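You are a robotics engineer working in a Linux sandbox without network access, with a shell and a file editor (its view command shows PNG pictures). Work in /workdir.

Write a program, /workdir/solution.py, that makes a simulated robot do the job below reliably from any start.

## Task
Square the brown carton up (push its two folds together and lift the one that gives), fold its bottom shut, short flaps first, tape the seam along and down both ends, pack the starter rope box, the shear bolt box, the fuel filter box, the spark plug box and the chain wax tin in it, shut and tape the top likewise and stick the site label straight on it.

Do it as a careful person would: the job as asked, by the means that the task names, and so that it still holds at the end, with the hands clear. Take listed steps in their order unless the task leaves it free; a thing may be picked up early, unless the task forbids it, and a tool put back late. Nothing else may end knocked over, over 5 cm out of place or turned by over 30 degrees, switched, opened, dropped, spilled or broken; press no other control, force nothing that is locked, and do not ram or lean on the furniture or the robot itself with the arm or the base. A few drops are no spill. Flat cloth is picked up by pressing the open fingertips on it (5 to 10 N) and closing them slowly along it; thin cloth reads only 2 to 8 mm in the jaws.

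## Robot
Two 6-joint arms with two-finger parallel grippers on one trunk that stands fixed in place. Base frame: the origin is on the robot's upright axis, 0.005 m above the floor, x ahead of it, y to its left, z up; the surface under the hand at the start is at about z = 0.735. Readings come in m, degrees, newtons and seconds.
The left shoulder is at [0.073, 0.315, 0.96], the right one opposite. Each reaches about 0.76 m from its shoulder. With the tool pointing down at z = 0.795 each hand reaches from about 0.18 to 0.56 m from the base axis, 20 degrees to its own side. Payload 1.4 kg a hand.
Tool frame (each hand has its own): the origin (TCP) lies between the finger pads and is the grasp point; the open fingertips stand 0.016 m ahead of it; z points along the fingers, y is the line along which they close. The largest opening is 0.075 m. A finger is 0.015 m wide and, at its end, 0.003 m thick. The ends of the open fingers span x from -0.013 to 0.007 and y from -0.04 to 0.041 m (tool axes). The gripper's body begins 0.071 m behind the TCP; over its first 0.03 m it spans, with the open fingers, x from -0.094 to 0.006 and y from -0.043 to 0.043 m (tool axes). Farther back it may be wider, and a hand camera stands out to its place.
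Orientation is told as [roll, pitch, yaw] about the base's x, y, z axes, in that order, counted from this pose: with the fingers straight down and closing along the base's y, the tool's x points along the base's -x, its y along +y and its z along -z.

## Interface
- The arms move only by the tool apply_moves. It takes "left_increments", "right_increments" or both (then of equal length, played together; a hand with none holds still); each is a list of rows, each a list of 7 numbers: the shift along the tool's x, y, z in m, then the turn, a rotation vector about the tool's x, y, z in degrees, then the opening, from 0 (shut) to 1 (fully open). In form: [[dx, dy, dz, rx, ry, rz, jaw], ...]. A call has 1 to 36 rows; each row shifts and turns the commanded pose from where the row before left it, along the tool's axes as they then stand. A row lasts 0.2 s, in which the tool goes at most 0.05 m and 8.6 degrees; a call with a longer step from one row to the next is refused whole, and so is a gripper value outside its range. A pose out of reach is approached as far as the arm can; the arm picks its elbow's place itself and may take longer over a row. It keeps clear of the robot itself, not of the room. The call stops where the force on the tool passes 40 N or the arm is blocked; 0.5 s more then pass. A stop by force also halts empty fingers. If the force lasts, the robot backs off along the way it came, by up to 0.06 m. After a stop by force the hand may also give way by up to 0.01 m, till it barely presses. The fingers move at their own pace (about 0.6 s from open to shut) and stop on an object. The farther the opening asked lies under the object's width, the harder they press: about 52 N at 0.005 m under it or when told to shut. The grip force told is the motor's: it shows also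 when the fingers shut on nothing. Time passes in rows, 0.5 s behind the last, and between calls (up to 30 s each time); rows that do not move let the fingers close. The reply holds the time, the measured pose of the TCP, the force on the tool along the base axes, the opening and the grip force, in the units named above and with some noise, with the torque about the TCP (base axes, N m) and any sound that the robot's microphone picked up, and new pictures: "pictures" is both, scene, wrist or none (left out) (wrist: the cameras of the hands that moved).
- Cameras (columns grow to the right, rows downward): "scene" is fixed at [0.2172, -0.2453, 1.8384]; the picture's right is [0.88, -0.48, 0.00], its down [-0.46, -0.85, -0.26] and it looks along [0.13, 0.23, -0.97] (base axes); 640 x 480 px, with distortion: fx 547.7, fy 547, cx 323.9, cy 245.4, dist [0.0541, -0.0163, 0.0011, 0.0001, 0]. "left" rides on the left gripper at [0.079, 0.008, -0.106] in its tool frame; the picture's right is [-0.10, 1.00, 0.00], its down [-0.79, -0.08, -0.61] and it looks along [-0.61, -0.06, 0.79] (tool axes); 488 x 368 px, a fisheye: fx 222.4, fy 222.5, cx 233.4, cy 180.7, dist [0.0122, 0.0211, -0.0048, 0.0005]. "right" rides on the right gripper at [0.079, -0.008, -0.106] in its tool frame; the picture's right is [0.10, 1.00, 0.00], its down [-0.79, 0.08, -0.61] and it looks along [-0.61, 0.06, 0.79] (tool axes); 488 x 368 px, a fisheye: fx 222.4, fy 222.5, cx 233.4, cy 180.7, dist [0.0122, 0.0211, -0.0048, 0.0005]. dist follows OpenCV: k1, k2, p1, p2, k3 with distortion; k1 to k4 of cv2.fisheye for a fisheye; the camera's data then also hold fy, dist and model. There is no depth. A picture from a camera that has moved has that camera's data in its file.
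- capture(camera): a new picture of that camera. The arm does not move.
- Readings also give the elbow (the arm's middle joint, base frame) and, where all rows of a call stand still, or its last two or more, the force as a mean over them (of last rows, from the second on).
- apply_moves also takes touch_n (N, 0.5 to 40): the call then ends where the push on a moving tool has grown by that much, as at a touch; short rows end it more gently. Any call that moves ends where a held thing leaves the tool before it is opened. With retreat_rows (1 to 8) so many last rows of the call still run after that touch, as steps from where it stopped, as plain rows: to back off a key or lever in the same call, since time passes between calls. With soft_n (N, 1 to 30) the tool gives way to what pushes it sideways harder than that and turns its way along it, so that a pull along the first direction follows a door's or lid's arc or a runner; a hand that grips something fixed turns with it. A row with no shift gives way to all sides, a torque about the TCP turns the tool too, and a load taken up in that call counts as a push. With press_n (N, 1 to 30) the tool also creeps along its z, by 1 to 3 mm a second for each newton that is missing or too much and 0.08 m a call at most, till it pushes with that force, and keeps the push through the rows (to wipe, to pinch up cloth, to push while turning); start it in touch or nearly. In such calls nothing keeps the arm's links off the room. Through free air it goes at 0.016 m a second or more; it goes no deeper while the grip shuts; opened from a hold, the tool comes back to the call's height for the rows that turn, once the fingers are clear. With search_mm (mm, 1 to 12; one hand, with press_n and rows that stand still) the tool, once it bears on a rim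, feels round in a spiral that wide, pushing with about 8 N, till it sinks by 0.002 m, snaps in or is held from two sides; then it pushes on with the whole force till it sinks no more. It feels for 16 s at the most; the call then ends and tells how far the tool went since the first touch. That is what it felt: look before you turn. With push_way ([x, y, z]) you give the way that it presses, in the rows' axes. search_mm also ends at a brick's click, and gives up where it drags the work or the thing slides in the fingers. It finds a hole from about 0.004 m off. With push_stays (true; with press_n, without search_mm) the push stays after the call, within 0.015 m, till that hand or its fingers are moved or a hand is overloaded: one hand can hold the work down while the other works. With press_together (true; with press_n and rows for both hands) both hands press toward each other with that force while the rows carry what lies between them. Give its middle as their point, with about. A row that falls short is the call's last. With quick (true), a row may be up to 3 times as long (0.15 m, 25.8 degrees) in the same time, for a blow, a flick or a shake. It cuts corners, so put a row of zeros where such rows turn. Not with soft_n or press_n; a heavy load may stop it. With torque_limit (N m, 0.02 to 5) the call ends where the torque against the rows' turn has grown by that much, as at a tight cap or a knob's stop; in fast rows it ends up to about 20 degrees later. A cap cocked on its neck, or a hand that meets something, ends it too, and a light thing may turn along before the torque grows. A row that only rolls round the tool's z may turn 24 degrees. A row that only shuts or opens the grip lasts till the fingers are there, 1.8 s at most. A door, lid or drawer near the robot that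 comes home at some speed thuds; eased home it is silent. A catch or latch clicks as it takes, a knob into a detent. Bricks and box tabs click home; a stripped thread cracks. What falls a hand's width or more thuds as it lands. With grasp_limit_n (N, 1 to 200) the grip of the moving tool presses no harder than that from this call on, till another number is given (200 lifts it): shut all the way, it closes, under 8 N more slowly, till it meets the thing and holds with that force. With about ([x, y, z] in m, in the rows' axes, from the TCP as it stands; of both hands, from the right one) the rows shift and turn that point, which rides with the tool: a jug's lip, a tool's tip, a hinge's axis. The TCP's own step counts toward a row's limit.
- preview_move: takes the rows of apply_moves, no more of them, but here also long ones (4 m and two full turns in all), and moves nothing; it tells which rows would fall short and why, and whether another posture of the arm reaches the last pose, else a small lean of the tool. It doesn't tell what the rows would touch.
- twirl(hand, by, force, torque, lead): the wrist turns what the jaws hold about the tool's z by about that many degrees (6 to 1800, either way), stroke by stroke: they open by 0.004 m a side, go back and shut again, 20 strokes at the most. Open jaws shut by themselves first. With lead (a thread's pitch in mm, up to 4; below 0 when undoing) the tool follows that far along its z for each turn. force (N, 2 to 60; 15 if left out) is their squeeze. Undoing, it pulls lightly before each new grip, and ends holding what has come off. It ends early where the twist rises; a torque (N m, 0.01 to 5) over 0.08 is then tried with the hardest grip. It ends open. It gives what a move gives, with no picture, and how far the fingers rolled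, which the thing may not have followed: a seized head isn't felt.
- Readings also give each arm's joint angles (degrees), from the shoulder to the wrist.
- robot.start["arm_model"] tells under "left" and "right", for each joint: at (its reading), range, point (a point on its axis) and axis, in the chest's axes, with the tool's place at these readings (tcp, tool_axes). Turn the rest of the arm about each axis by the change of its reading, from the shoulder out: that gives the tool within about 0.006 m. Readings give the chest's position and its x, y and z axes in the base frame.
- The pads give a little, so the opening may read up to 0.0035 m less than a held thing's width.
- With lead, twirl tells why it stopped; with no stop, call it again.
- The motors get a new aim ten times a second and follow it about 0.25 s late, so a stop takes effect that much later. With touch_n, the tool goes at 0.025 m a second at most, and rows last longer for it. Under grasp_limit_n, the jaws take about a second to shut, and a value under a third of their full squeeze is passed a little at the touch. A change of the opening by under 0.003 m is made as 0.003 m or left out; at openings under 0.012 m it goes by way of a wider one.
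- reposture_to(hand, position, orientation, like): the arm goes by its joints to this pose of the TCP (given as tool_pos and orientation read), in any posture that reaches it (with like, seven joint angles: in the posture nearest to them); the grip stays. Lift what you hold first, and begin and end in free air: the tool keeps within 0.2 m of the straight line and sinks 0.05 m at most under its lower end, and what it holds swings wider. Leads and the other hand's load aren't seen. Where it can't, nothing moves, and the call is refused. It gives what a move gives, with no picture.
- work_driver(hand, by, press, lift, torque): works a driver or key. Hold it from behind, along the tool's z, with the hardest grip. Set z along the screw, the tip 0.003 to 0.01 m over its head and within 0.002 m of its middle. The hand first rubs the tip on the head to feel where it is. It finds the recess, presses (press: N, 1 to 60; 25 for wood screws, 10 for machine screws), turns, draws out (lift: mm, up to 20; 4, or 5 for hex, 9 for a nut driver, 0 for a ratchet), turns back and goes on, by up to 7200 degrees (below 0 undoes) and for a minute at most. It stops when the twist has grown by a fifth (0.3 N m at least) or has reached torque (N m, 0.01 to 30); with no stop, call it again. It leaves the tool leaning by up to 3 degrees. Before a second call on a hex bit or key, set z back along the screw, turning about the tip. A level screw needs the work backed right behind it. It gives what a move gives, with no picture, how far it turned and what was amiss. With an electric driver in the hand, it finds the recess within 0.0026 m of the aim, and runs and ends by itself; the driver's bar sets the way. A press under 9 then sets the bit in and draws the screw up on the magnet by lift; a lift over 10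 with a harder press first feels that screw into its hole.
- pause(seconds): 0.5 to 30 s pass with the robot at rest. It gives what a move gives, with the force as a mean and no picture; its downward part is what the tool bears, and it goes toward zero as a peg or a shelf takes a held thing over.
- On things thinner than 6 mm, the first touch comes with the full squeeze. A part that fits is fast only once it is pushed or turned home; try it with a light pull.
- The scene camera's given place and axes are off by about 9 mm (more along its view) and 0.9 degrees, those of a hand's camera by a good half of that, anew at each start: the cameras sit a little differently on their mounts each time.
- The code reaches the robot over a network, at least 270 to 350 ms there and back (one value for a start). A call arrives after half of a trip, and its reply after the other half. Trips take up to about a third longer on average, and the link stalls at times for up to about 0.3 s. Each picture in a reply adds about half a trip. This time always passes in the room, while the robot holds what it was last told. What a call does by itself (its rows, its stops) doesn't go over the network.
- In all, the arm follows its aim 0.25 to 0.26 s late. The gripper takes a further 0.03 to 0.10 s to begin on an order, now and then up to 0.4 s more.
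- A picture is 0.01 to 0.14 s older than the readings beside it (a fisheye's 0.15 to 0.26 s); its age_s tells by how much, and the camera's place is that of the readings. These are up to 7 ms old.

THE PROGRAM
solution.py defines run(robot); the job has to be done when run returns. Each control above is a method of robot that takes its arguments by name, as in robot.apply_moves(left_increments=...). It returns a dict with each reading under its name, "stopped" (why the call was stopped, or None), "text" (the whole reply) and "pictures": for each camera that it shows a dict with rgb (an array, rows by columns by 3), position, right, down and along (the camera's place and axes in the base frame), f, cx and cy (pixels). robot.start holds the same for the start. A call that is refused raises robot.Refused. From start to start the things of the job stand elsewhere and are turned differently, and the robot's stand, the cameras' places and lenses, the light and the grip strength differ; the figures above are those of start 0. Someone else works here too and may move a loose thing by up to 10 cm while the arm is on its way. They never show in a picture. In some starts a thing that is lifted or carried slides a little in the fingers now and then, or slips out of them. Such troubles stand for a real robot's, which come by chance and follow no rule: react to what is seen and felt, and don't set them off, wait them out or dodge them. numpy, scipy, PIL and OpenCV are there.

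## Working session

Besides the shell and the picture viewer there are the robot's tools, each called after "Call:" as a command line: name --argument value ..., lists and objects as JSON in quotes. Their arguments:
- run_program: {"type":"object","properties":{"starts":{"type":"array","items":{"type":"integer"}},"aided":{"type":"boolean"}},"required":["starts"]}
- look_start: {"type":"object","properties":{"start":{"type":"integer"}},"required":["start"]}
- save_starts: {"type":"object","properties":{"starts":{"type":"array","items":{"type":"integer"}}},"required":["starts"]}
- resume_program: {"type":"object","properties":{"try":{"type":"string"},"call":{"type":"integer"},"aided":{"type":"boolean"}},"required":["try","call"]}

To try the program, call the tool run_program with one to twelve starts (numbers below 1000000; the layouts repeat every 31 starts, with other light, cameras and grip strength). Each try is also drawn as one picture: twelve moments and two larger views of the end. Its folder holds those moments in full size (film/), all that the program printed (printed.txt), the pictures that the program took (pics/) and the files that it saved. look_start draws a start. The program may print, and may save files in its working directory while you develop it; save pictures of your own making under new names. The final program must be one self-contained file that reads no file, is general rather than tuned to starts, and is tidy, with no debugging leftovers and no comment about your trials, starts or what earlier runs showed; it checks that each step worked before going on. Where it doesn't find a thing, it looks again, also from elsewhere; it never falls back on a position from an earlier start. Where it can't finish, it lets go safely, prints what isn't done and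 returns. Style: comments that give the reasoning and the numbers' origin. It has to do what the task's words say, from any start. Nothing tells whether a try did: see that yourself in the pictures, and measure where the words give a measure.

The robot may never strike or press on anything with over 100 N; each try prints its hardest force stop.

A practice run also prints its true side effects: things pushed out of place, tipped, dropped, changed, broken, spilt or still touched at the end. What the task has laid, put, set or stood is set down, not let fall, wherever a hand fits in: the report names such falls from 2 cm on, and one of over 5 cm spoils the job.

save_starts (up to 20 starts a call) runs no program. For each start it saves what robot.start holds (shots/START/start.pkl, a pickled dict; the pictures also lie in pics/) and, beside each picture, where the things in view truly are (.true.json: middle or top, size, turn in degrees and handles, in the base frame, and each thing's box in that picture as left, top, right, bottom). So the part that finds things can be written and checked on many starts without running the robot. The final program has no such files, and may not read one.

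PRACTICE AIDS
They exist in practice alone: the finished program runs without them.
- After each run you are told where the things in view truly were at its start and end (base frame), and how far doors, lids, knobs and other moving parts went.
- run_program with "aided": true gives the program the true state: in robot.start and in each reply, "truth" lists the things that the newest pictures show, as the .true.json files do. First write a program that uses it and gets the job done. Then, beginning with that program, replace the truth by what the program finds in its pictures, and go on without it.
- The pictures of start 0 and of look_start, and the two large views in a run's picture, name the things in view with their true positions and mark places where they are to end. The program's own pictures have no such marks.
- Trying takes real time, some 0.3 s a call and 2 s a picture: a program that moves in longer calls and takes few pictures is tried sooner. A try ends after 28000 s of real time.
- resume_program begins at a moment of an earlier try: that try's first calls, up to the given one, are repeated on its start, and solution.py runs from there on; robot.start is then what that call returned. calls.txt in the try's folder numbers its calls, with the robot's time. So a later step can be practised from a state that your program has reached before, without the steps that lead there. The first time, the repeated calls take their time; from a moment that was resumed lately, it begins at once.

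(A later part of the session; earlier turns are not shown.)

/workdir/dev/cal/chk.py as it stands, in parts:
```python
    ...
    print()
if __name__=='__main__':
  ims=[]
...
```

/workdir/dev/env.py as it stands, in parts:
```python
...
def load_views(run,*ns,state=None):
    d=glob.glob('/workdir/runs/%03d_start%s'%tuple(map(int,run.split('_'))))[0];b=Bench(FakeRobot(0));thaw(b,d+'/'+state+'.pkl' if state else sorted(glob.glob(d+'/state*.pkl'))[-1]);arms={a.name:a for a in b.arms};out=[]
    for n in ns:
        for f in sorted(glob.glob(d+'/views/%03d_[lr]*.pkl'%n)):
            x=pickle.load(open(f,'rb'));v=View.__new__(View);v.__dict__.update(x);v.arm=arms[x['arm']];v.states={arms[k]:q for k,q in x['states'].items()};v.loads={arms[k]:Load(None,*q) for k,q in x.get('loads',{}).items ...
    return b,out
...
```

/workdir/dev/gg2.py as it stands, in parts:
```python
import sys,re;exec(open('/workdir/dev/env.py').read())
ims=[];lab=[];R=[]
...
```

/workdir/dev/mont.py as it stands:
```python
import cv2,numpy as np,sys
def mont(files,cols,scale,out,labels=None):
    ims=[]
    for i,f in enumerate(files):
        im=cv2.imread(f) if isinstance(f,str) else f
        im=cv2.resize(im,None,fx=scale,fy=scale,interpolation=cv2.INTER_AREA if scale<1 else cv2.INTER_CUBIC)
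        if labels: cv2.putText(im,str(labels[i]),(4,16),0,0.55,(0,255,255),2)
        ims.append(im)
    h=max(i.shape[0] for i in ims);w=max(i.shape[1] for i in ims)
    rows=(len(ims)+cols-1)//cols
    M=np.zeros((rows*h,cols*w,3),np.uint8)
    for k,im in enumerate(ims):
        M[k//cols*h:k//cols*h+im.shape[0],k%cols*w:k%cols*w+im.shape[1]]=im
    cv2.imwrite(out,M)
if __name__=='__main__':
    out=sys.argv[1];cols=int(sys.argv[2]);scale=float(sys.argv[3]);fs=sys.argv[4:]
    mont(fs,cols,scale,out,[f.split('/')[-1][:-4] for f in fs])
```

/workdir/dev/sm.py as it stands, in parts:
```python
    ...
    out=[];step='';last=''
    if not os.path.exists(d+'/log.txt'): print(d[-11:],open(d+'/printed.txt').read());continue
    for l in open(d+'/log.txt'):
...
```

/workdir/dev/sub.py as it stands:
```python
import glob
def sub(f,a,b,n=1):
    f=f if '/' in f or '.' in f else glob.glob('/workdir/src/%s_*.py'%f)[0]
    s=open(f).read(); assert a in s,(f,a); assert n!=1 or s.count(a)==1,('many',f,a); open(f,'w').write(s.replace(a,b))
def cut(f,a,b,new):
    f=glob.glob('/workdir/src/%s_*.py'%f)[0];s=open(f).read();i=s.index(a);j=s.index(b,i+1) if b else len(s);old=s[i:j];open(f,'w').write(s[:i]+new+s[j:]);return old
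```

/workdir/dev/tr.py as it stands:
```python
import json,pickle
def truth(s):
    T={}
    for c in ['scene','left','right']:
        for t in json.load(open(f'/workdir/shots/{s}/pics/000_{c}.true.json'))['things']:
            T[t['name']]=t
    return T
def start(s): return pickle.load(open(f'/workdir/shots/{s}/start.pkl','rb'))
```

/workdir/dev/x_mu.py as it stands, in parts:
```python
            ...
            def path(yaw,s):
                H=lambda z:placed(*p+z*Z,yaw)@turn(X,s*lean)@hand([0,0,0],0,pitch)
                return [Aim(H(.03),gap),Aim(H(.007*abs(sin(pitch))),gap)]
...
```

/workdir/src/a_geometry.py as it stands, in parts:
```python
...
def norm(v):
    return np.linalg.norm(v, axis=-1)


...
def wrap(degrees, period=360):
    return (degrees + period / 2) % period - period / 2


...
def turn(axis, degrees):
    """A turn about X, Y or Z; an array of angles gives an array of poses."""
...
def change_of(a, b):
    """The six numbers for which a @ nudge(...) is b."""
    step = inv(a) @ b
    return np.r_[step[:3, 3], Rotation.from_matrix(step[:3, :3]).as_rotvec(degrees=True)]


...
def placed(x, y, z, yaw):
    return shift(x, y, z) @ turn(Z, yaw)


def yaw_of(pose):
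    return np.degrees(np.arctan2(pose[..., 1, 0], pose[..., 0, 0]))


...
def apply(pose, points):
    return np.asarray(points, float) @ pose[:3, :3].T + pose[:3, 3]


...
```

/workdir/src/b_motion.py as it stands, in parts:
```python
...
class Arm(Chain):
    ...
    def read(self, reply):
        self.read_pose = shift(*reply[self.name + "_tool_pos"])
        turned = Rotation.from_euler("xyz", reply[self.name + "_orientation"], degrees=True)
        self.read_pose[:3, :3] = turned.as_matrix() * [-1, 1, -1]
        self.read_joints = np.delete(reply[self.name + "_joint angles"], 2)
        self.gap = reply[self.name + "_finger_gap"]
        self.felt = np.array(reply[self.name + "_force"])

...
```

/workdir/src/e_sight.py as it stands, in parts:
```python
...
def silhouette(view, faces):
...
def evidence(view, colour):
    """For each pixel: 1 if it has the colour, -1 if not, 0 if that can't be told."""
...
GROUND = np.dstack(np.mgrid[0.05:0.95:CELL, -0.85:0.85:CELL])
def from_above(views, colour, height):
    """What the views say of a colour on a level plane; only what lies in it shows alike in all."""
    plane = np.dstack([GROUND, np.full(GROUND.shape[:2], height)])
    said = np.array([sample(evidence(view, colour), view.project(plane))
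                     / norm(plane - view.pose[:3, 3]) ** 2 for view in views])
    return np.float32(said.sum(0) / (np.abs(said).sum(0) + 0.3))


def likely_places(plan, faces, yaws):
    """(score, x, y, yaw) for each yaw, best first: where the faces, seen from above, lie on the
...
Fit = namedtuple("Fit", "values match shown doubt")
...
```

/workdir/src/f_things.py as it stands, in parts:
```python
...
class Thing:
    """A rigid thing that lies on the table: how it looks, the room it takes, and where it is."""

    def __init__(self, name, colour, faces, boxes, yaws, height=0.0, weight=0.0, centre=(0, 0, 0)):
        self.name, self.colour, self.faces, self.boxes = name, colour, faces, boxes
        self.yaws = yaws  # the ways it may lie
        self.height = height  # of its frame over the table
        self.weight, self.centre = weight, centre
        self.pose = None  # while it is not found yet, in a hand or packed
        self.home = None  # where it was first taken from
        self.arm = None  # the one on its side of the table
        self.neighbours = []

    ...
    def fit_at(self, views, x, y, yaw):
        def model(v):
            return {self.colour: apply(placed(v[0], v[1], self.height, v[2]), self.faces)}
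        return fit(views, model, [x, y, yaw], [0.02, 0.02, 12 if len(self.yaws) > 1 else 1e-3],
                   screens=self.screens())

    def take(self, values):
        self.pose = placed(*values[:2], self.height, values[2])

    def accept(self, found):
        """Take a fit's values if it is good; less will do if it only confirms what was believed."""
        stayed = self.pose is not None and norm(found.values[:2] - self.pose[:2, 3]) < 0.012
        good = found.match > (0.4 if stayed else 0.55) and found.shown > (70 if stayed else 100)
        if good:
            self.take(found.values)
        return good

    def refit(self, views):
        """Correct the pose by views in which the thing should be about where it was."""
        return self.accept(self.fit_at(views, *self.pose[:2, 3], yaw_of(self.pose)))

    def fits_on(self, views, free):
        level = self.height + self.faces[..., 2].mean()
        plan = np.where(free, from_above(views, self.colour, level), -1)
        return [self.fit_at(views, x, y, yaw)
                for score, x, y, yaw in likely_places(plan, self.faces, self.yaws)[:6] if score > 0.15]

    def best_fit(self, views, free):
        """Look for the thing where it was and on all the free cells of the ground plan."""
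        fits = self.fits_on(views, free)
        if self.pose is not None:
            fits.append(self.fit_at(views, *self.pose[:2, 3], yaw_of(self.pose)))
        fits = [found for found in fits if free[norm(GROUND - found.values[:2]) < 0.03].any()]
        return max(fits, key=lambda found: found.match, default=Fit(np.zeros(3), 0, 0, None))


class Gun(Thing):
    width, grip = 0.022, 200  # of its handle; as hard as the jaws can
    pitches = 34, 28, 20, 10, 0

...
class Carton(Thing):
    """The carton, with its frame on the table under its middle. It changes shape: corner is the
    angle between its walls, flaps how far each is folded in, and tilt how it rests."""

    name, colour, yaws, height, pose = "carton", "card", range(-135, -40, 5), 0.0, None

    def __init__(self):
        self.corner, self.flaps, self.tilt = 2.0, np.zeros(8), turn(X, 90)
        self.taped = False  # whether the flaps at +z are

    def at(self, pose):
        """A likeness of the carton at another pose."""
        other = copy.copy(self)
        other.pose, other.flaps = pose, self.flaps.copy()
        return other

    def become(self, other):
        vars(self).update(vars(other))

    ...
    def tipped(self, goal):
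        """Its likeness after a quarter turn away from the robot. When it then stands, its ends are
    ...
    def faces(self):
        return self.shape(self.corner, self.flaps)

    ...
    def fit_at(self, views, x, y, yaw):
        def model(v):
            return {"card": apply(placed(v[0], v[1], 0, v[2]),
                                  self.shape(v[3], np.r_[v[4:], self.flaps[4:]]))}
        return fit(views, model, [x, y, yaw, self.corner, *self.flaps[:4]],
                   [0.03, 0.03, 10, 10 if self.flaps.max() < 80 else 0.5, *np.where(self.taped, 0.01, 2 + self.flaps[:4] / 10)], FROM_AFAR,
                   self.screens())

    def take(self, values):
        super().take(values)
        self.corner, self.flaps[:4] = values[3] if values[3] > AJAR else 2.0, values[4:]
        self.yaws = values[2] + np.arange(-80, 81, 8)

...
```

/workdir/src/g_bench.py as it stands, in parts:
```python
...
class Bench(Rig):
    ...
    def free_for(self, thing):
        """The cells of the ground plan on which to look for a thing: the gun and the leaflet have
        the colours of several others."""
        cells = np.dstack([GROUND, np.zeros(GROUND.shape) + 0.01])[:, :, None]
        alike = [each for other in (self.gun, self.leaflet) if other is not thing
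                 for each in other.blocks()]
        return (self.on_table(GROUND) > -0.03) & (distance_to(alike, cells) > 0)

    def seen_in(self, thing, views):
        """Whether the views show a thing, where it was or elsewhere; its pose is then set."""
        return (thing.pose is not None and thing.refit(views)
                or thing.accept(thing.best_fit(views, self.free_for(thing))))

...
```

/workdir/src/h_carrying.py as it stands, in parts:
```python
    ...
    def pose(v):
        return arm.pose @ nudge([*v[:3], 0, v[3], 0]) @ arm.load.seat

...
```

View /workdir/v/a.png

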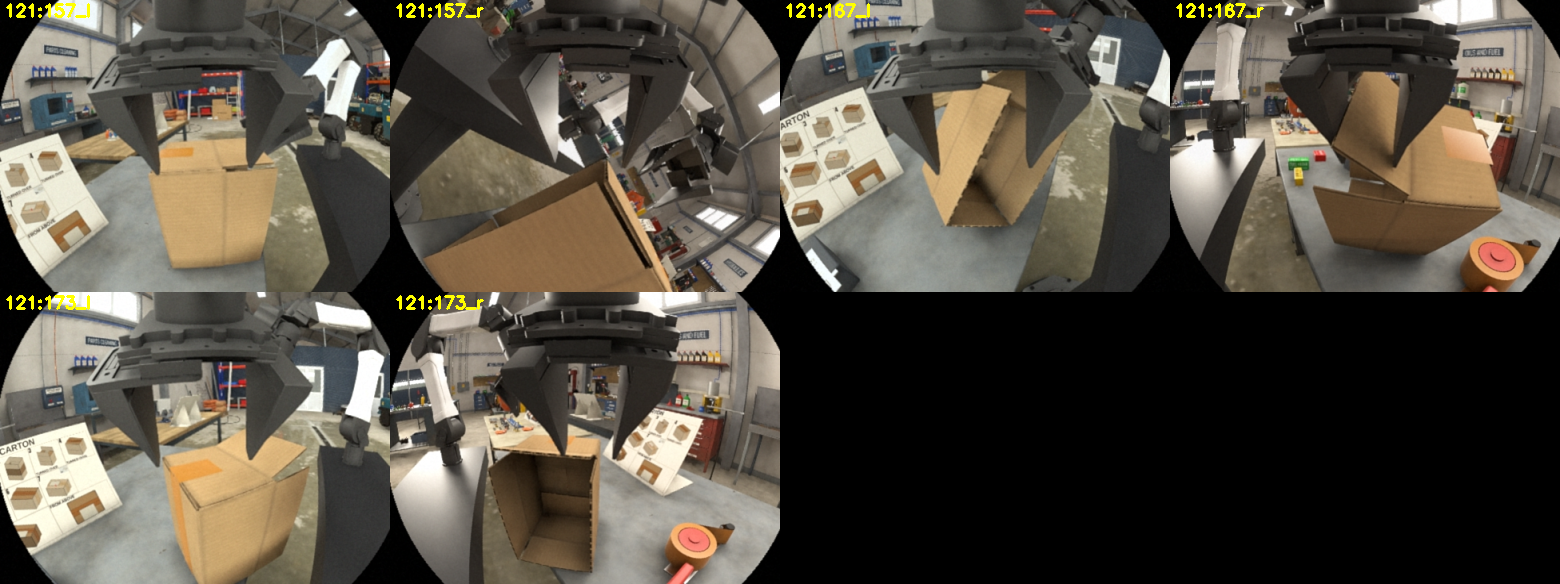

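```bash
cd /workdir && cat src/e_sight.py && cat dev/env.py
```

```text
# ---------------------------------------------------------------- finding things in pictures

# Colours with the table taken as neutral grey of brightness 1: the hue and how far it may be off,
# the least and greatest saturation, and the least brightness.
COLOURS = {"card": (31, 7, 0.25, 0.6, 0.35), "roll": (24, 14, 0.45, 1, 0.45),
           "blue": (220, 20, 0.22, 1, 0.6), "red": (0, 11, 0.28, 1, 0.5),
           "green": (124, 30, 0.22, 1, 0.4), "yellow": (47, 8, 0.36, 1, 0.6),
           "orange": (20, 7, 0.36, 1, 0.6), "handle": (0, 15, 0.22, 1, 0.45),
           "white": (0, 360, -1, 0.16, 1.3), "table": (0, 360, -1, 0.09, 0.62)}


def ramp(value, width):
    return np.clip(value / width, -1, 1)


def sample(image, pixels):
    """An image's values at pixels of any shape; zero outside."""
    grid = np.float32(pixels).reshape(len(pixels), -1, 2)
    values = cv2.remap(image, grid, None, cv2.INTER_LINEAR)
    return values.reshape(pixels.shape[:-1] + image.shape[2:])


def rims(faces, count=6):
    """Points round each face, close enough together for a fisheye's bent lines."""
    shares = (np.arange(count) / count)[:, None]
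    points = faces[:, :, None] + (np.roll(faces, -1, 1) - faces)[:, :, None] * shares
    return points.reshape(len(faces), 4 * count, 3)


def silhouette(view, faces):
    mask = np.zeros(view.rgb.shape[:2], np.uint8)
    points = apply(view.inverse, rims(faces))
    points = points[points[..., 2].max(1) > 0]
    # The part of a face that is behind the camera is cut off, by drawing it toward the foremost point.
    foremost = np.take_along_axis(points, points[..., 2:].argmax(1)[:, None], 1)
    behind = np.minimum(points[..., 2:], 0)
    for outline in view.pixels(points + (foremost - points) * behind / (behind - foremost[..., 2:])):
        cv2.fillPoly(mask, [np.int32(outline * 16)], 1, shift=4)
    return mask


def unhidden(view):
    """1 where a picture shows the room, 0 where it shows the robot, a load or the lens's rim."""
    rows, columns = view.rgb.shape[:2]
    hidden = np.uint8(norm(np.dstack(np.meshgrid(range(columns), range(rows))) - view.centre)
                      > 1.08 * view.focal[0])
    for arm, (_, gap) in view.states.items():
        frames = arm.links(view.joints(arm))
        wedge = np.array([[a[i - 1], a[i], b[i], b[i - 1]] for a, b in zip(FINGER, FINGER[1:])
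                          for i in range(4)]) + gap / 2 * Y
        hidden |= silhouette(view, apply(frames[-1], np.vstack([wedge, wedge * [1, -1, 1], PALM])))
        balls = moved(view.inverse, body_balls(frames))
        for ball in balls[(balls[:, 3] > 0.01) & (balls[:, 2] > balls[:, 3])]:
            size = view.focal[0] * np.arcsin(ball[3] / norm(ball[:3]))
            cv2.circle(hidden, np.int32(view.pixels(ball[:3])).tolist(), int(size), 1, -1)
    for arm, load in view.loads.items():
        for pose, half in load.blocks:
            hidden |= silhouette(view, apply(arm.links(view.joints(arm))[-1] @ pose, CUBE * half))
    return 1 - cv2.dilate(hidden, np.ones((9, 9)))


def balance(views):
    """Learn the table's colour in one camera: the bluish grey among all that is seen at its height."""
    ground = np.mgrid[0.3:0.62:0.01, -0.45:0.45:0.01, 0:1].reshape(3, -1).T
    shown = np.vstack([sample(view.rgb * unhidden(view)[..., None], view.project(ground))
                       for view in views]).astype(float)
    shown = shown[shown.min(1) > 50]
    warmth = (shown[:, 0] - shown[:, 2]) / shown.sum(1)
    low, high = np.percentile(warmth, [8, 40])
    return np.median(shown[(warmth > low) & (warmth < high)], axis=0)


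def prepare(view):
    if not view.maps:
        view.maps["hsv"] = cv2.cvtColor(np.float32(view.rgb / view.arm.grey), cv2.COLOR_RGB2HSV)
        view.maps["hsv"][view.rgb.min(-1) > 225, 1] = 0  # overexposed, it has lost the light's tint
        view.maps["unhidden"] = unhidden(view)


def evidence(view, colour):
    """For each pixel: 1 if it has the colour, -1 if not, 0 if that can't be told."""
    prepare(view)
    if colour == "gun":
        return np.maximum(evidence(view, "handle"), evidence(view, "roll"))
    if colour not in view.maps:
        hue, saturation, value = np.moveaxis(view.maps["hsv"], -1, 0)
        middle, off, least, most, bright = COLOURS[colour]
        found = np.min([ramp(off - np.abs(wrap(hue - middle)), 3), ramp(value - bright, 0.15),
                        ramp(saturation - least, 0.1)], axis=0)
        pale = ramp(most + 0.04 * (most == 1) - saturation, 0.04)
        # What is too deep a brown for card may be tape on it as well as the roll beside it.
        found = np.minimum(found, np.maximum(pale, 0) if colour == "card" else pale)
        # Closing wipes out print and slits.
        found = cv2.morphologyEx(np.float32(found), cv2.MORPH_CLOSE, np.ones((5, 5)))
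        view.maps[colour] = found * view.maps["unhidden"]
    return view.maps[colour]


def coloured(views, colour, faces, but=CUBE[:0]):
    """Whether some faces show a colour, from -1 to 1, where some others would not cover them."""
    said = np.concatenate([evidence(view, colour)[silhouette(view, faces) > silhouette(view, but)]
                           for view in views])
    return said.sum() / (np.abs(said).sum() + 30)


CELL = 0.005
GROUND = np.dstack(np.mgrid[0.05:0.95:CELL, -0.85:0.85:CELL])


def from_above(views, colour, height):
    """What the views say of a colour on a level plane; only what lies in it shows alike in all."""
    plane = np.dstack([GROUND, np.full(GROUND.shape[:2], height)])
    said = np.array([sample(evidence(view, colour), view.project(plane))
                     / norm(plane - view.pose[:3, 3]) ** 2 for view in views])
    return np.float32(said.sum(0) / (np.abs(said).sum(0) + 0.3))


def likely_places(plan, faces, yaws):
    """(score, x, y, yaw) for each yaw, best first: where the faces, seen from above, lie on the
    colour and have none of it round them."""
    reach = int(norm(faces[..., :2]).max() / CELL) + 4
    places = []
    for yaw in yaws:
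        inside = np.zeros((2 * reach + 1,) * 2, np.float32)
        for face in apply(turn(Z, yaw), faces):
            cv2.fillPoly(inside, [np.int32((face[:, 1::-1] / CELL + reach) * 16)], 1, shift=4)
        around = cv2.dilate(inside, np.ones((7, 7))) - inside
        score = cv2.filter2D(plan, -1, inside / inside.sum() - around / around.sum(),
                             borderType=cv2.BORDER_CONSTANT) / 2
        places.append((score.max(), *GROUND.reshape(-1, 2)[score.argmax()], yaw))
    return sorted(places, reverse=True)


def outline_misses(view, colour, faces, reach, in_sight):
    """Along a model's outline: which of its rim points show, their outward normals and lengths in
    the picture, and how far out (in pixels; nan if nowhere near) the colour ends there."""
    ends = view.project(rims(faces, 12))
    middles = ends[:, 1::2].reshape(-1, 2)
    along = (np.roll(ends[:, ::2], -1, 1) - ends[:, ::2]).reshape(-1, 2)
    normals = unit(along[:, ::-1] * [1, -1])
    mask = np.float32(cv2.morphologyEx(silhouette(view, faces), cv2.MORPH_CLOSE, np.ones((9, 9))))
    sides = sample(mask, middles - 1.5 * normals) - sample(mask, middles + 1.5 * normals)
    shows = np.flatnonzero((np.abs(sides) > 0.6) & (sample(in_sight, middles) > 0))
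    if not len(shows):
        return shows, np.zeros((0, 2)), np.zeros(0), np.zeros(0)
    normals = normals[shows] * np.sign(sides[shows, None])
    steps = np.arange(-reach - 3, reach + 3.1, 0.5)
    profile = sample(evidence(view, colour), middles[shows, None] + steps[:, None] * normals[:, None])
    runs = cv2.blur(profile, (5, 1))
    inner, outer = runs[:, 3:-9], -runs[:, 9:-3]
    edge = (inner + outer) * (np.minimum(inner, outer) > 0.25)
    best = (edge * (1 - 0.25 * (steps[6:-6] / max(reach, 8)) ** 2)).argmax(1)
    misses = np.where(edge.max(1) > 0, steps[6:-6][best], np.nan)
    return shows, normals, np.minimum(norm(along[shows]), 25), misses


Fit = namedtuple("Fit", "values match shown doubt")
# How far from the outline, in pixels, the edges are sought in each round of a fit.
FROM_AFAR = (30, 25, 20, 14, 10, 7, 5, 4, 3, 3)


def unscreened(view, point, blocks):
    """1 where a picture shows neither the robot nor one of the blocks that are nearer than a point."""
    prepare(view)
    mask, eye = view.maps["unhidden"], view.pose[:3, 3]
    for pose, half in blocks:
        if norm(pose[:3, 3] - eye) < norm(point - eye):
            mask = mask & ~silhouette(view, apply(pose, CUBE * half))
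    return mask


def fit(views, model, values, doubt, reaches=FROM_AFAR[3:], screens=()):
    """Adjust a model's values until its outlines lie on the colours' edges in all the views.

    model(values) gives {colour: faces}. match is the share of the outline that lies within two
    pixels of an edge, shown the outline's length in pixels, doubt what is left of the first doubt.
    """
    first, doubt = np.array(values, float), np.array(doubt, float)
    values = first.copy()
    middle = np.vstack(list(model(values).values())).mean((0, 1))
    sights = [unscreened(view, middle, screens) for view in views]
    for reach in reaches:
        parts = model(values)
        varied = [model(values + change) for change in np.diag(doubt * 1e-3)]
        normal, slope = np.eye(len(values)), (first - values) / doubt
        matched = shown = 0.0
        for colour, faces in parts.items():
            points = np.array([rims(each[colour], 12)[:, 1::2].reshape(-1, 3)
                               for each in [parts] + varied])
            for view, in_sight in zip(views, sights):
                shows, normals, lengths, misses = outline_misses(view, colour, faces, max(reach, 6), in_sight)
                pixels = view.project(points[:, shows])
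                effect = ((pixels[1:] - pixels[0]) * normals).sum(-1) / 1e-3
                # About every 20 pixels of outline count as one measurement good to a pixel; close
                # by, where a pixel is under 1.5 mm, that is the unit instead.
                size = np.maximum(0.0015 * view.focal[0] / norm(points[0, shows] - view.pose[:3, 3]), 1)
                lengths = lengths / size
                weights = np.nan_to_num(lengths / 20 / (size ** 2 + (2.5 * misses / reach) ** 2))
                normal += effect * weights @ effect.T
                slope += effect @ (weights * np.nan_to_num(misses))
                matched += lengths[np.abs(misses) <= 2 * size].sum()
                shown += lengths.sum()
        values += np.linalg.solve(normal, slope) * doubt
    return Fit(values, matched / max(shown, 1), shown, np.sqrt(np.diag(inv(normal))) * doubt)
# exec'd by offline scripts: loads src + helpers
import sys,glob,pickle,time,os,json
sys.path.insert(0,'/workdir/dev')
for _f in sorted(glob.glob('/workdir/src/*.py')): exec(compile(open(_f).read(),_f,'exec'))
from tr import truth,start
from mont import mont
np.set_printoptions(precision=3,suppress=True,linewidth=200)
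def load_survey(s,cal=True):
    d=glob.glob('/workdir/runs/042_start%d'%s)[0];st,A=pickle.load(open(d+'/survey.pkl','rb'));arms={}
    for n,a in A.items():
        arms[n]=Arm(n,start(s));arms[n].__dict__.update({k:x for k,x in a.items() if k!='shoulder'})
    views=[]
    for x in st:
        v=View.__new__(View);v.__dict__.update(x);v.arm=arms[x['arm']];v.states={arms[n]:q for n,q in x['states'].items()};v.loads={};views.append(v)
    arms=list(arms.values())
    if cal:
        for a,(z,m,sh,cl) in zip(arms,pickle.load(open(d+'/cal.pkl','rb'))): a.zero_error=z;a.mount=m;a.shoulder=shift(*sh-.74*Z);a.cloud=cl-.74*Z
    for v in views: v.place()
    for a in arms: a.grey=balance([v for v in views if v.arm is a])
    return views,arms,d
def drawpoly(im,v,P,col,k=1,closed=True):
    P=np.asarray(P,float);Q=np.vstack([np.linspace(a,b,8) for a,b in zip(P,np.roll(P,-1,0))]);uv=v.pixels(apply(inv(v.pose),Q))
    cv2.polylines(im,[np.int32(((uv+.5)*k-.5)*16)],True,col,1,cv2.LINE_AA,4)
def big(v,k): return cv2.resize(v.rgb[...,::-1],None,fx=k,fy=k,interpolation=cv2.INTER_CUBIC)

def outline(im,v,faces,col=(255,0,255)):
    cv2.drawContours(im,cv2.findContours(silhouette(v,faces),cv2.RETR_LIST,cv2.CHAIN_APPROX_NONE)[0],-1,col,1)
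class FakeRobot:
    class Refused(Exception): pass
    def __init__(s,n): s.start=start(n)
def replay_survey(s):
    views,arms,d=load_survey(s,False);b=Bench(FakeRobot(s));b.left,b.right=b.arms=arms;it=iter(views)
    for v in views:v.maps={}
    b.swing=lambda *a,**k:None;b.look=lambda *a:[next(it),next(it)]
    b.survey();del b.swing,b.look;return b,views
def fake_bench(s):
    f='/workdir/dev/benches/%d.pkl'%s
    if os.path.exists(f):
        b=Bench(FakeRobot(s));thaw(b,f);return b
    b=Bench(FakeRobot(s));T=truth(s);z0=[t for t in T.values() if 'box' in t['name']][0]['foot_top_z'][0]
    for a in b.arms: a.shoulder=Chain(a.side,z0).shoulder;a.aim=Aim(a.links(SURVEY[-1])[-1],0);a.gap=0
    I=T['brown carton inside'];b.carton.pose=placed(*I['top'][:2],0,I['yaw'])@shift(.075,.045)
    for t in b.things[2:]:
        n=[k for k in T if k.endswith(t.name)]
        if n: t.pose=placed(*T[n[0]]['centre'][:2],t.height,T[n[0]]['yaw']+90*(t is b.label))
    return b
exec(open('/workdir/dev/freeze.py').read())
def LOG(*a): pass
def DBG(*a): pass
def STATE(*a): return ""
CFG={}
def dry(b,verbose=False):
    "make a bench run without a robot: moves succeed at once, things are where expected"
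    global gauge,fit,coloured,seam_is_covered
    b.rows=0
    for t in b.loose:
        if t.arm is None: t.arm=b.right if t is b.gun or t.round else b.left
    def call(control,**k):
        b.rows+=max([len(v) for n,v in k.items() if n.endswith('increments')]+[0])+4;G.n+=1
        for a in b.arms:
            q=a.joints_for(shift(*.02*unit(a.aim.force)*(norm(a.aim.force)>18))@a.aim.pose)[0];a.read_joints=q-a.zero_error-a.strain(q,a.aim)[1]
            if a.aim.gap>0 or not a.load.blocks: a.gap=a.aim.gap
            if 'grasp_limit_n' in k and a.name+'_increments' in k and a.aim.gap==0:
                t=min([t for t in b.things if t.pose is not None],key=lambda t:distance_to(t.blocks(),np.r_[a.tip,0][None]));a.gap=getattr(t,'width',.003)
        return {'stopped':None,'heard':''}
    def move(paths,speed=.12,rest=0,**k):
        r=Rig.move(b,paths,speed,rest,**k);G.n-=1;b.rows-=4;call('',**k,**{a.name+'_increments':[] for a in paths});f=sys._getframe(1)
        return dict(r,heard='rip rip'+' snap'*('cut' in (f.f_locals.get('part'),f.f_back.f_locals.get('part'))))
    b.move=move;b.call=call;b.look=lambda *a:[None]
    Thing.refit=lambda *a,**k:True;Thing.best_fit=lambda *a:Fit(0,1,1,1);gauge=lambda *a:None;coloured=lambda *a:-1;seam_is_covered=lambda *a:True;fit=lambda *a:Fit(np.zeros(4),1,999,0)
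    return b
def load_views(run,*ns,state=None):
    d=glob.glob('/workdir/runs/%03d_start%s'%tuple(map(int,run.split('_'))))[0];b=Bench(FakeRobot(0));thaw(b,d+'/'+state+'.pkl' if state else sorted(glob.glob(d+'/state*.pkl'))[-1]);arms={a.name:a for a in b.arms};out=[]
    for n in ns:
        for f in sorted(glob.glob(d+'/views/%03d_[lr]*.pkl'%n)):
            x=pickle.load(open(f,'rb'));v=View.__new__(View);v.__dict__.update(x);v.arm=arms[x['arm']];v.states={arms[k]:q for k,q in x['states'].items()};v.loads={arms[k]:Load(None,*q) for k,q in x.get('loads',{}).items()};v.place();out.append(v)
    return b,out
def topview(b,extra=(),k=330):
    im=np.full((int(.95*k),int(1.6*k),3),40,np.uint8)
    def px(P): P=np.asarray(P);return np.int32(np.c_[(.85-P[:,1])*k,(.95-P[:,0])*k])
    def hull(bl): return cv2.convexHull(px(apply(bl[0],np.array(list(itertools.product((-1,1),repeat=3)))*bl[1])))
    if b.table is not None: cv2.fillPoly(im,[px(apply(b.table,TABLE_TOP[0]))],(110,110,110))
    C=dict(white=(230,230,230),card=(100,150,190),gun=(60,60,220),blue=(255,80,0),red=(0,0,255),green=(0,200,0),yellow=(0,230,230),orange=(0,130,255))
    for t in b.things:
        for bl in t.blocks(): cv2.fillPoly(im,[hull(bl)],C[t.colour])
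    for bl in list(extra)+CHEST: cv2.polylines(im,[hull(bl)],True,(255,0,255),1)
    return im
def state(run,k):
    d=glob.glob('/workdir/runs/%03d_start%s'%tuple(map(int,run.split('_'))))[0];b=Bench(FakeRobot(0));thaw(b,d+('/state%02d.pkl'%k if k!='f' else '/fail.pkl'));return b
def watch(b):
    "dry bench that prints the least distance between the arms in two-handed moves"
    m=b.move
    def mv(paths,speed=.12,**k):
        if speed<.2 and max(map(len,paths.values()))>1:
            P={a:paths.get(a,[a.aim]) for a in b.arms};n=max(map(len,P.values()));d=[]
            for i in range(n):
                l,r=(P[a][min(i,len(P[a])-1)] for a in b.arms);A,B=(arm_balls(a.links(a.joints_for(x.pose)[0]),x.gap or 0,a.load) for a,x in zip(b.arms,(l,r)))
                d.append((norm(A[:,None,:3]-B[:,:3])-A[:,3:]-B[:,3]).min())
            if min(d)<.005: print('   arms apart',np.round(np.array(d)*1e3).astype(int))
        return m(paths,speed,**k)
    b.move=mv;return b
def TRUE(*a): return ""
class G: n=0;seen={};truth={}
def INSIDE(*a): return ""
def apart(b,l,r,ld=Load(),who=False):
    A,B=(arm_balls(a.links(a.joints_for(x.pose)[0]),x.gap or 0,L) for a,x,L in zip(b.arms,(l,r),(Load(),ld)));D=norm(A[:,None,:3]-B[:,:3])-A[:,3:]-B[:,3]
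    i,j=np.unravel_index(D.argmin(),D.shape)
    return (int(D.min()*1e3),A[i,3],B[j,3]) if who else int(D.min()*1e3)
def scene_px(p,P):
    R=np.array([p['right'],p['down'],p['along']]);q=(np.asarray(P,float)-p['position'])@R.T;u=q[...,:2]/q[...,2:];r=np.minimum((u**2).sum(-1,keepdims=True),1)
    return u*(1+p['dist'][0]*r+p['dist'][1]*r*r)*[p['f'],p['fy']]+[p['cx'],p['cy']]
def scene_overlay(s,b):
    p=start(s)['pictures']['scene'];im=np.ascontiguousarray(p['rgb'][...,::-1]);z=(.96-b.left.shoulder[2,3])*Z
    for F in (apply(b.table,TABLE_TOP),apply(b.leaflet.pose,LEAFLET_SHEET)): cv2.polylines(im,[np.int32(scene_px(p,rims(F)[0]+z))],True,(255,0,255),2)
    return im
def sent(a,x):
    q=a.joints_for(x.pose)[0];return x._replace(pose=a.links(q+GIVE*a.torques(a.links(q),apply(x.pose,x.at),x.force))[-1])
```

```bash
cd /workdir && mkdir -p /tmp/w && cat > dev/cs.py <<'EOF'
# carton search test: python3 dev/cs.py [part/of]
exec(open('/workdir/dev/env.py').read())
import re
def cases():
    for d in sorted(glob.glob('/workdir/runs/14[45]_start*')):
        run=os.path.basename(d).replace('start','');step=None;last={};lying=None
        L=open(d+'/printed.txt').read().split('\n')
        for i,l in enumerate(L):
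            m=re.match(r'== (\d+) ',l)
            if m: step=int(m[1])
            m=re.match(r'\s*fit #(\d+) carton\s+\[([^\]]*)\] \[([^\]]*)\]',l)
            if m:
                last[step]=int(m[1])
                if step==7 and 'became' in L[i-1] and lying is None: lying=(int(m[1]),np.array(m[2].split(),float),float(m[3].split()[0]))
        for k in (1,2,3,7):
            if k in last and os.path.exists(d+'/state%02d.pkl'%(k+1)): yield run,k,last[k],None
        if lying: yield run,6,lying[0],lying[1:]
def load_case(run,k,n,ly):
    b,views=load_views(run,n,state='state%02d'%(k+1))
    if ly: b.carton.become(b.carton.tipped(placed(*ly[0],0,ly[1])))
    return b,views
if __name__=='__main__':
  part,of=map(int,(sys.argv[1] if len(sys.argv)>1 else '0/1').split('/'))
  from collections import Counter
  C=Counter();T=0
  for i,c in enumerate(list(cases())):
    if i%of!=part: continue
    b,views=load_case(*c);ct=b.carton
    if len(views)<2 or not ct.refit(views): continue
    ref=ct.at(ct.pose);r=np.random.default_rng(i)
    for j in range(2):
        ct.become(ref.at(ref.pose));d=r.uniform(-.08,.08,2);dy=r.uniform(-60,60)
        ct.take(np.r_[ref.pose[:2,3]+d,yaw_of(ref.pose)+dy,ct.corner,ct.flaps[:4]])
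        t=time.process_time();ok=b.seen_in(ct,views);T+=time.process_time()-t
        e=change_of(ref.pose,ct.pose);ey=abs(wrap(2*e[5]))/2 if ct.stands or c[1]==1 else abs(e[5])
        res='none' if not ok else 'ok' if norm(e[:2])<.01 and ey<4 else 'WRONG'
        C[c[1],res]+=1
        if res!='ok': print(c[:3],res,np.round(d,2),int(dy),'->',np.round(e[:2],3),int(e[5]),flush=True)
  print(sorted(C.items()),T/sum(C.values()))
EOF
(python3 dev/cs.py 0/4 > /tmp/w/a.txt 2>&1 &) ; python3 dev/cs.py 1/4 > /tmp/w/b.txt 2>&1; sleep 20; cat /tmp/w/a.txt /tmp/w/b.txt
```

```text
Traceback (most recent call last):
  File "/workdir/dev/cs.py", line 39, in <module>
    print(sorted(C.items()),T/sum(C.values()))
                            ~^~~~~~~~~~~~~~~~
ZeroDivisionError: division by zero
Traceback (most recent call last):
  File "/workdir/dev/cs.py", line 39, in <module>
    print(sorted(C.items()),T/sum(C.values()))
                            ~^~~~~~~~~~~~~~~~
ZeroDivisionError: division by zero
```

```bash
cd /workdir && grep -a -m12 -E "^==|fit #.*carton|became" runs/145_start121/printed.txt | cut -c1-150; ls runs/145_start121/views | head -20 | tr '\n' ' '
```

```text
002_left.pkl 002_right.pkl 004_left.pkl 004_right.pkl 006_left.pkl 006_right.pkl 008_left.pkl 008_right.pkl 010_left.pkl 010_right.pkl 012_left.pkl 012_right.pkl 014_left.pkl 014_right.pkl 016_left.pkl 016_right.pkl 018_left.pkl 018_right.pkl 021_left.pkl 029_left.pkl 
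```

```bash
cd /workdir && cat dev/sl.sh; ls runs/145_start121 | tr '\n' ' '; grep -a -m12 -E "^==|fit #.*carton|became" runs/145_start121/log.txt | cut -c1-150
```

```text
# sl.sh RUN_START STEP [width] : the log of one step
d=/workdir/runs/$(echo $1 | sed 's/_/_start/'); awk -v k="$2" '/^== /{p=($2==k)} p' $d/log.txt | sed 's/the commanded pose is now the measured one//; s/ \+/ /g' | cut -c1-${3:-170}
calls.txt fail.pkl film film.png log.txt pics printed.txt solution.py state00.pkl state01.pkl state02.pkl state03.pkl state04.pkl state05.pkl state06.pkl state07.pkl views == 0 look round #0 t=0 cpu=0
== 1 square the carton up #18 t=50 cpu=12
  fit #41 carton  [0.448 0.079] [-54   2   1  -1   0   1] m0.87 1312 d[-1 -1  0]  brown=[0.412, 0.14] -54
  fit #43 carton  [0.453 0.078] [-59   1   1   0   0   0] m0.96 1262 d[ 4 -1  2]  brown=[0.423, 0.143] -60
  fit #45 carton  [0.452 0.078] [-60   1   1   0   1   2] m0.88 932 d[-1  0 -1]  brown=[0.423, 0.143] -60
  fit #54 carton  [0.455 0.061] [-59  81   0   0  -1   1] m0.81 839 d[-7 -3  0] lw=87 brown=[0.458, 0.071] -59
== 2 stand it on end #54 t=176 cpu=29
  fit #69 carton  [0.451 0.069] [-59  89   2   0   1   1] m0.77 1132 d[-3  8  0] lw=87 brown=[0.458, 0.071] -59
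  became 0.8992 0.522
  fit #76 carton  [0.361 0.012] [-78  83   1   0   1   1] m0.90 1290 d[ 1 12  0] lw=81 brown=[0.29, 0.008] -78
== 3 fold the bottom's short flaps #76 t=322 cpu=125
  fit #78 carton  [0.362 0.012] [-77  82   1  -1   3   2] m0.65 1265 d[1 1 0] lw=81 brown=[0.29, 0.008] -78
```

```bash
cd /workdir && sed -i 's#/printed.txt#/log.txt#' dev/cs.py && (python3 dev/cs.py 0/4 > /tmp/w/a.txt 2>&1 &) ; python3 dev/cs.py 1/4 > /tmp/w/b.txt 2>&1; sleep 20; cat /tmp/w/a.txt /tmp/w/b.txt
```

```text
('144_107', 6, 147) none [0.07 0.  ] 57 -> [ 0.067 -0.023] 57
('144_115', 1, 43) none [0.06 0.06] 31 -> [-0.054  0.063] 31
('144_117', 3, 74) none [0.04 0.03] 53 -> [-0.023  0.042] 53
('144_117', 3, 74) none [-0.07  0.03] 50 -> [-0.043 -0.063] 50
('144_118', 2, 54) none [ 0.08 -0.05] 42 -> [0.056 0.074] 42
('144_120', 1, 49) none [0.03 0.02] 43 -> [-0.023  0.032] 43
('144_120', 6, 150) none [-0.08  0.01] 56 -> [-0.07   0.038] 56
('145_121', 2, 76) none [-0.03  0.06] -49 -> [-0.062 -0.016] -49
('145_124', 1, 53) WRONG [-0.    0.06] 20 -> [ 0.002 -0.002] 4
('145_124', 6, 142) none [ 0.05 -0.08] -32 -> [ 0.044 -0.085] -32
('145_125', 7, 142) none [0.05 0.08] 21 -> [-0.072 -0.057] 21
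('145_126', 3, 77) none [ 0.04 -0.08] -55 -> [0.082 0.025] -55
('145_126', 3, 77) none [0.02 0.01] -33 -> [-0.011  0.017] -33
('145_128', 2, 66) none [0.04 0.06] 29 -> [-0.07   0.024] 29
('145_128', 2, 66) none [ 0.06 -0.04] 28 -> [0.031 0.069] 28
('145_129', 6, 142) none [-0.03 -0.07] 42 -> [-0.048 -0.062] 42
('145_132', 3, 78) none [0.05 0.02] -25 -> [-0.033  0.045] -25
('145_132', 3, 78) none [-0.07  0.08] 11 -> [-0.046 -0.095] 11
[((1, 'WRONG'), 1), ((1, 'none'), 2), ((1, 'ok'), 9), ((2, 'none'), 4), ((2, 'ok'), 4), ((3, 'none'), 6), ((3, 'ok'), 6), ((6, 'none'), 4), ((6, 'ok'), 8), ((7, 'none'), 1), ((7, 'ok'), 11)] 0.5084320533392858
('144_107', 2, 59) none [0.   0.07] -42 -> [-0.068  0.025] -42
('144_113', 3, 74) none [-0.05 -0.08] -34 -> [ 0.085 -0.045] -34
('144_113', 3, 74) none [-0.02 -0.08] -36 -> [ 0.081 -0.012] -36
('144_115', 2, 53) WRONG [-0.04 -0.06] -57 -> [0.508 0.032] 5
('144_116', 6, 145) none [0.03 0.03] -51 -> [0.039 0.014] -51
('144_118', 3, 75) none [0.01 0.  ] 31 -> [-0.005  0.012] 31
('144_118', 3, 75) none [0.05 0.  ] 33 -> [-0.002  0.05 ] 33
('144_120', 2, 60) none [0.02 0.02] -58 -> [-0.023  0.022] -58
('144_122', 6, 127) none [-0.03 -0.02] -41 -> [-0.026 -0.016] -41
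('145_119', 7, 151) none [ 0.03 -0.01] 59 -> [-0.033  0.011] 59
('145_124', 2, 63) WRONG [0.01 0.  ] 43 -> [0.399 0.04 ] 6
('145_124', 2, 63) WRONG [ 0.04 -0.  ] 38 -> [ 0.011 -0.   ] 2
('145_125', 6, 132) none [0.05 0.01] -30 -> [ 0.046 -0.007] -30
('145_126', 7, 154) none [-0.01 -0.05] 49 -> [0.022 0.042] 49
('145_128', 3, 88) none [-0.    0.06] 35 -> [-0.058 -0.019] 35
('145_129', 2, 63) none [-0.08  0.01] 48 -> [-0.037 -0.068] 48
('145_137', 2, 39) none [0.02 0.08] -48 -> [-0.082  0.005] -48
[((1, 'ok'), 12), ((2, 'WRONG'), 3), ((2, 'none'), 4), ((2, 'ok'), 5), ((3, 'none'), 5), ((3, 'ok'), 3), ((6, 'none'), 3), ((6, 'ok'), 9), ((7, 'none'), 2), ((7, 'ok'), 8)] 0.47722773157407417
```

```bash
cd /workdir && head -30 src/a_geometry.py | grep -n import; python3 - <<'EOF'
exec(open('/workdir/dev/sub.py').read())
sub('e','''def outline_misses(''','''def covering(views, colour, faces, x, y, yaw):
    """Shift and turn some faces from a rough place until they cover the most of a colour."""
    def uncovered(v):
        return -sum(evidence(view, colour)[silhouette(view, apply(placed(v[0], v[1], 0, v[2]), faces)) > 0].sum()
                    for view in views)

    simplex = [x, y, yaw] + np.eye(4, 3) * [0.04, 0.04, 15]
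    return minimize(uncovered, simplex[-1], method="Nelder-Mead", options={"initial_simplex": simplex, "maxfev": 50}).x


def outline_misses(''')
sub('f','''    """A rigid thing that lies on the table: how it looks, the room it takes, and where it is."""
''','''    """A rigid thing that lies on the table: how it looks, the room it takes, and where it is."""

    outline = 100  # pixels of it that have to show; a shorter piece fits too many other things
''')
sub('f','found.shown > (70 if stayed else 100)','found.shown > self.outline * (0.7 if stayed else 1)')
sub('f','''        fits = [found for found in fits if free[norm(GROUND - found.values[:2]) < 0.03].any()]
        return max(fits, key=lambda found: found.match, default=Fit(np.zeros(3), 0, 0, None))
''','''        fits = [found for found in fits
                if found.shown > 0.7 * self.outline and free[norm(GROUND - found.values[:2]) < 0.03].any()]
        return max(fits, key=self.merit, default=Fit(np.zeros(3), 0, 0, None))

    def merit(self, found):
        return found.match
''')
sub('f','''    name, colour, yaws, height, pose = "carton", "card", range(-135, -40, 5), 0.0, None
''','''    name, colour, yaws, height, pose, outline = "carton", "card", range(-135, -40, 5), 0.0, None, 450
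''')
s=open('/workdir/src/f_things.py').read();i=s.index('    def fits_on(self, views, free):\n        """Until it is')
s=s[:i]+'''    def merit(self, found):
        """Turned by a quarter it has much the same outline, so less turn counts for more."""
        return found.match - (0 if self.pose is None else abs(wrap(found.values[2] - yaw_of(self.pose))) / 900)

    def fits_on(self, views, free):
        """Once it is no longer flat, the ground plan tells its place only roughly. Until it is
        tipped up, it may have opened by any angle."""
        if self.pose is None:
            return super().fits_on(views, free)
        believed, fits = self.corner, []
        for self.corner in (2, 25, 55, 85) if np.allclose(self.tilt, turn(X, 90)) else [believed]:
            guesses = self.guesses(views, free)[:2] + [(*self.pose[:2, 3], yaw_of(self.pose) + turned) for turned in (-45, 0, 45)]
            fits += [self.fit_at(views, *covering(views, "card", self.faces, *guess)) for guess in guesses]
        self.corner = believed
        return fits
'''
open('/workdir/src/f_things.py','w').write(s)
sub('f','''    def fits_on(self, views, free):
        level = self.height + self.faces[..., 2].mean()
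        plan = np.where(free, from_above(views, self.colour, level), -1)
        return [self.fit_at(views, x, y, yaw)
                for score, x, y, yaw in likely_places(plan, self.faces, self.yaws)[:6] if score > 0.15]
''','''    def guesses(self, views, free):
        level = self.height + self.faces[..., 2].mean()
        plan = np.where(free, from_above(views, self.colour, level), -1)
        return [place for score, *place in likely_places(plan, self.faces, self.yaws)[:6] if score > 0.15]

    def fits_on(self, views, free):
        return [self.fit_at(views, *guess) for guess in self.guesses(views, free)]
''')
EOF
grep -n "scipy" src/*.py
```

```text
6:import contextlib
7:import copy
8:import itertools
9:from collections import namedtuple
11:import cv2
12:import numpy as np
13:from scipy.linalg import block_diag
14:from scipy.sparse import coo_matrix
15:from scipy.sparse.csgraph import connected_components, dijkstra
16:from scipy.spatial.transform import Rotation
src/a_geometry.py:13:from scipy.linalg import block_diag
src/a_geometry.py:14:from scipy.sparse import coo_matrix
src/a_geometry.py:15:from scipy.sparse.csgraph import connected_components, dijkstra
src/a_geometry.py:16:from scipy.spatial.transform import Rotation
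```

```bash
cd /workdir && sed -i '13a from scipy.optimize import minimize' src/a_geometry.py && (python3 dev/cs.py 0/4 > /tmp/w/a.txt 2>&1 &) ; python3 dev/cs.py 1/4 > /tmp/w/b.txt 2>&1; sleep 20; cat /tmp/w/a.txt /tmp/w/b.txt
```

```text
('145_124', 1, 53) WRONG [-0.    0.06] 20 -> [ 0.002 -0.002] 4
[((1, 'WRONG'), 1), ((1, 'ok'), 11), ((2, 'ok'), 8), ((3, 'ok'), 12), ((6, 'ok'), 12), ((7, 'ok'), 12)] 0.5514983405714284
('145_124', 2, 63) WRONG [ 0.04 -0.  ] 38 -> [ 0.011 -0.   ] 2
[((1, 'ok'), 12), ((2, 'WRONG'), 1), ((2, 'ok'), 11), ((3, 'ok'), 8), ((6, 'ok'), 12), ((7, 'ok'), 10)] 0.49910638451851835
```

```bash
cd /workdir && sh dev/sl.sh 145_123 2 150 | head -12; cat > /tmp/w/t.py <<'EOF'
exec(open('/workdir/dev/env.py').read())
def show(b,views,ct=None):
    ct=ct or b.carton
    f=ct.best_fit(views,b.free_for(b.carton));print('  best',f.values,round(f.match,2),int(f.shown))
for n in (167,173,175,196,200):
    b,views=load_views('145_121',n,state='state07');b.carton.become(b.carton.tipped(placed(.423,.018,0,21)));print(n);show(b,views)
b,views=load_views('145_133',45,state='state02');b.carton.pose=placed(.46,-.15,0,-108);show(b,views)
EOF
python3 /tmp/w/t.py
```

```text
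== 2 stand it on end #43 t=139 cpu=23
 tip [0.38 0.075] -90 ['right'] 0.015
 fit #46 carton [0.446 0.103] [-71 89 0 0 2 1] m0.89 1223 d[0 2 0] lw=87 brown=[0.449, 0.105] -70
 > astride #47 t=169 |l e[ 0 -1 1] 0d F[-1 1 -2] g0 |r e[-2 2 1] 0d F[-2 -1 1] g46 lw=87 brown=[0.449, 0.105] -70
 > pinched #49 t=174 |l e[ 0 -1 1] 0d F[ 0 1 -3] g0 |r e[ 4 5 16] 5d F[0 0 0] g3 bbf=-11 lw=88 brown=[0.449, 0.106] -70
 became 0.8844 0.9341
 fit #53 carton NO [0.429 0.103] [-89 105 1 0 2 0] m0.40 1606 d[-17 0 -19] lw=80 brown=[0.309, 0.096] -90
 fit #53 carton [ 0.597 -0.439] [-71 33 0 0 2 1] m0.93 165 d[ 151 -541 0] lw=80 brown=[0.309, 0.096] -90
 FAILED #53 the carton did not tip over
 FAILED #55 there is no room to square the carton up
 FAILED #57 there is no room to square the carton up
 FAILED #59 there is no room to square the carton up
167
  best [ 0.45   0.018 33.216 90.614 90.    90.    90.    90.   ] 0.29 837
173
  best [ 0.341  0.063 60.091 90.325 90.    90.    90.    90.   ] 0.53 1108
175
  best [ 0.342  0.068 58.315 90.728 90.    90.    90.    90.   ] 0.55 1312
196
  best [ 0.343  0.063 57.946 90.601 90.    90.    90.    90.   ] 0.41 1170
200
  best [ 0.34   0.063 60.272 90.253 90.    90.    90.    90.   ] 0.5 1061
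  best [  0.435  -0.084 -79.845  73.807   0.248  -0.887  -0.251  -1.113] 0.78 503
```

```bash
cd /workdir && cat > /tmp/w/t.py <<'EOF'
exec(open('/workdir/dev/env.py').read())
ims=[]
for n in (173,175):
    b,views=load_views('145_121',n,state='state07');ct=b.carton;ct.become(ct.tipped(placed(.423,.018,0,21)))
    f=ct.best_fit(views,b.free_for(b.carton));ct.take(f.values)
    for v in views:
        im=np.ascontiguousarray(v.rgb[...,::-1]);outline(im,v,apply(ct.pose,ct.faces));ims.append(im[:,50:-50])
cv2.imwrite('/workdir/v/a.png',np.hstack(ims))
EOF
python3 /tmp/w/t.py
```

```text
(no output)
```

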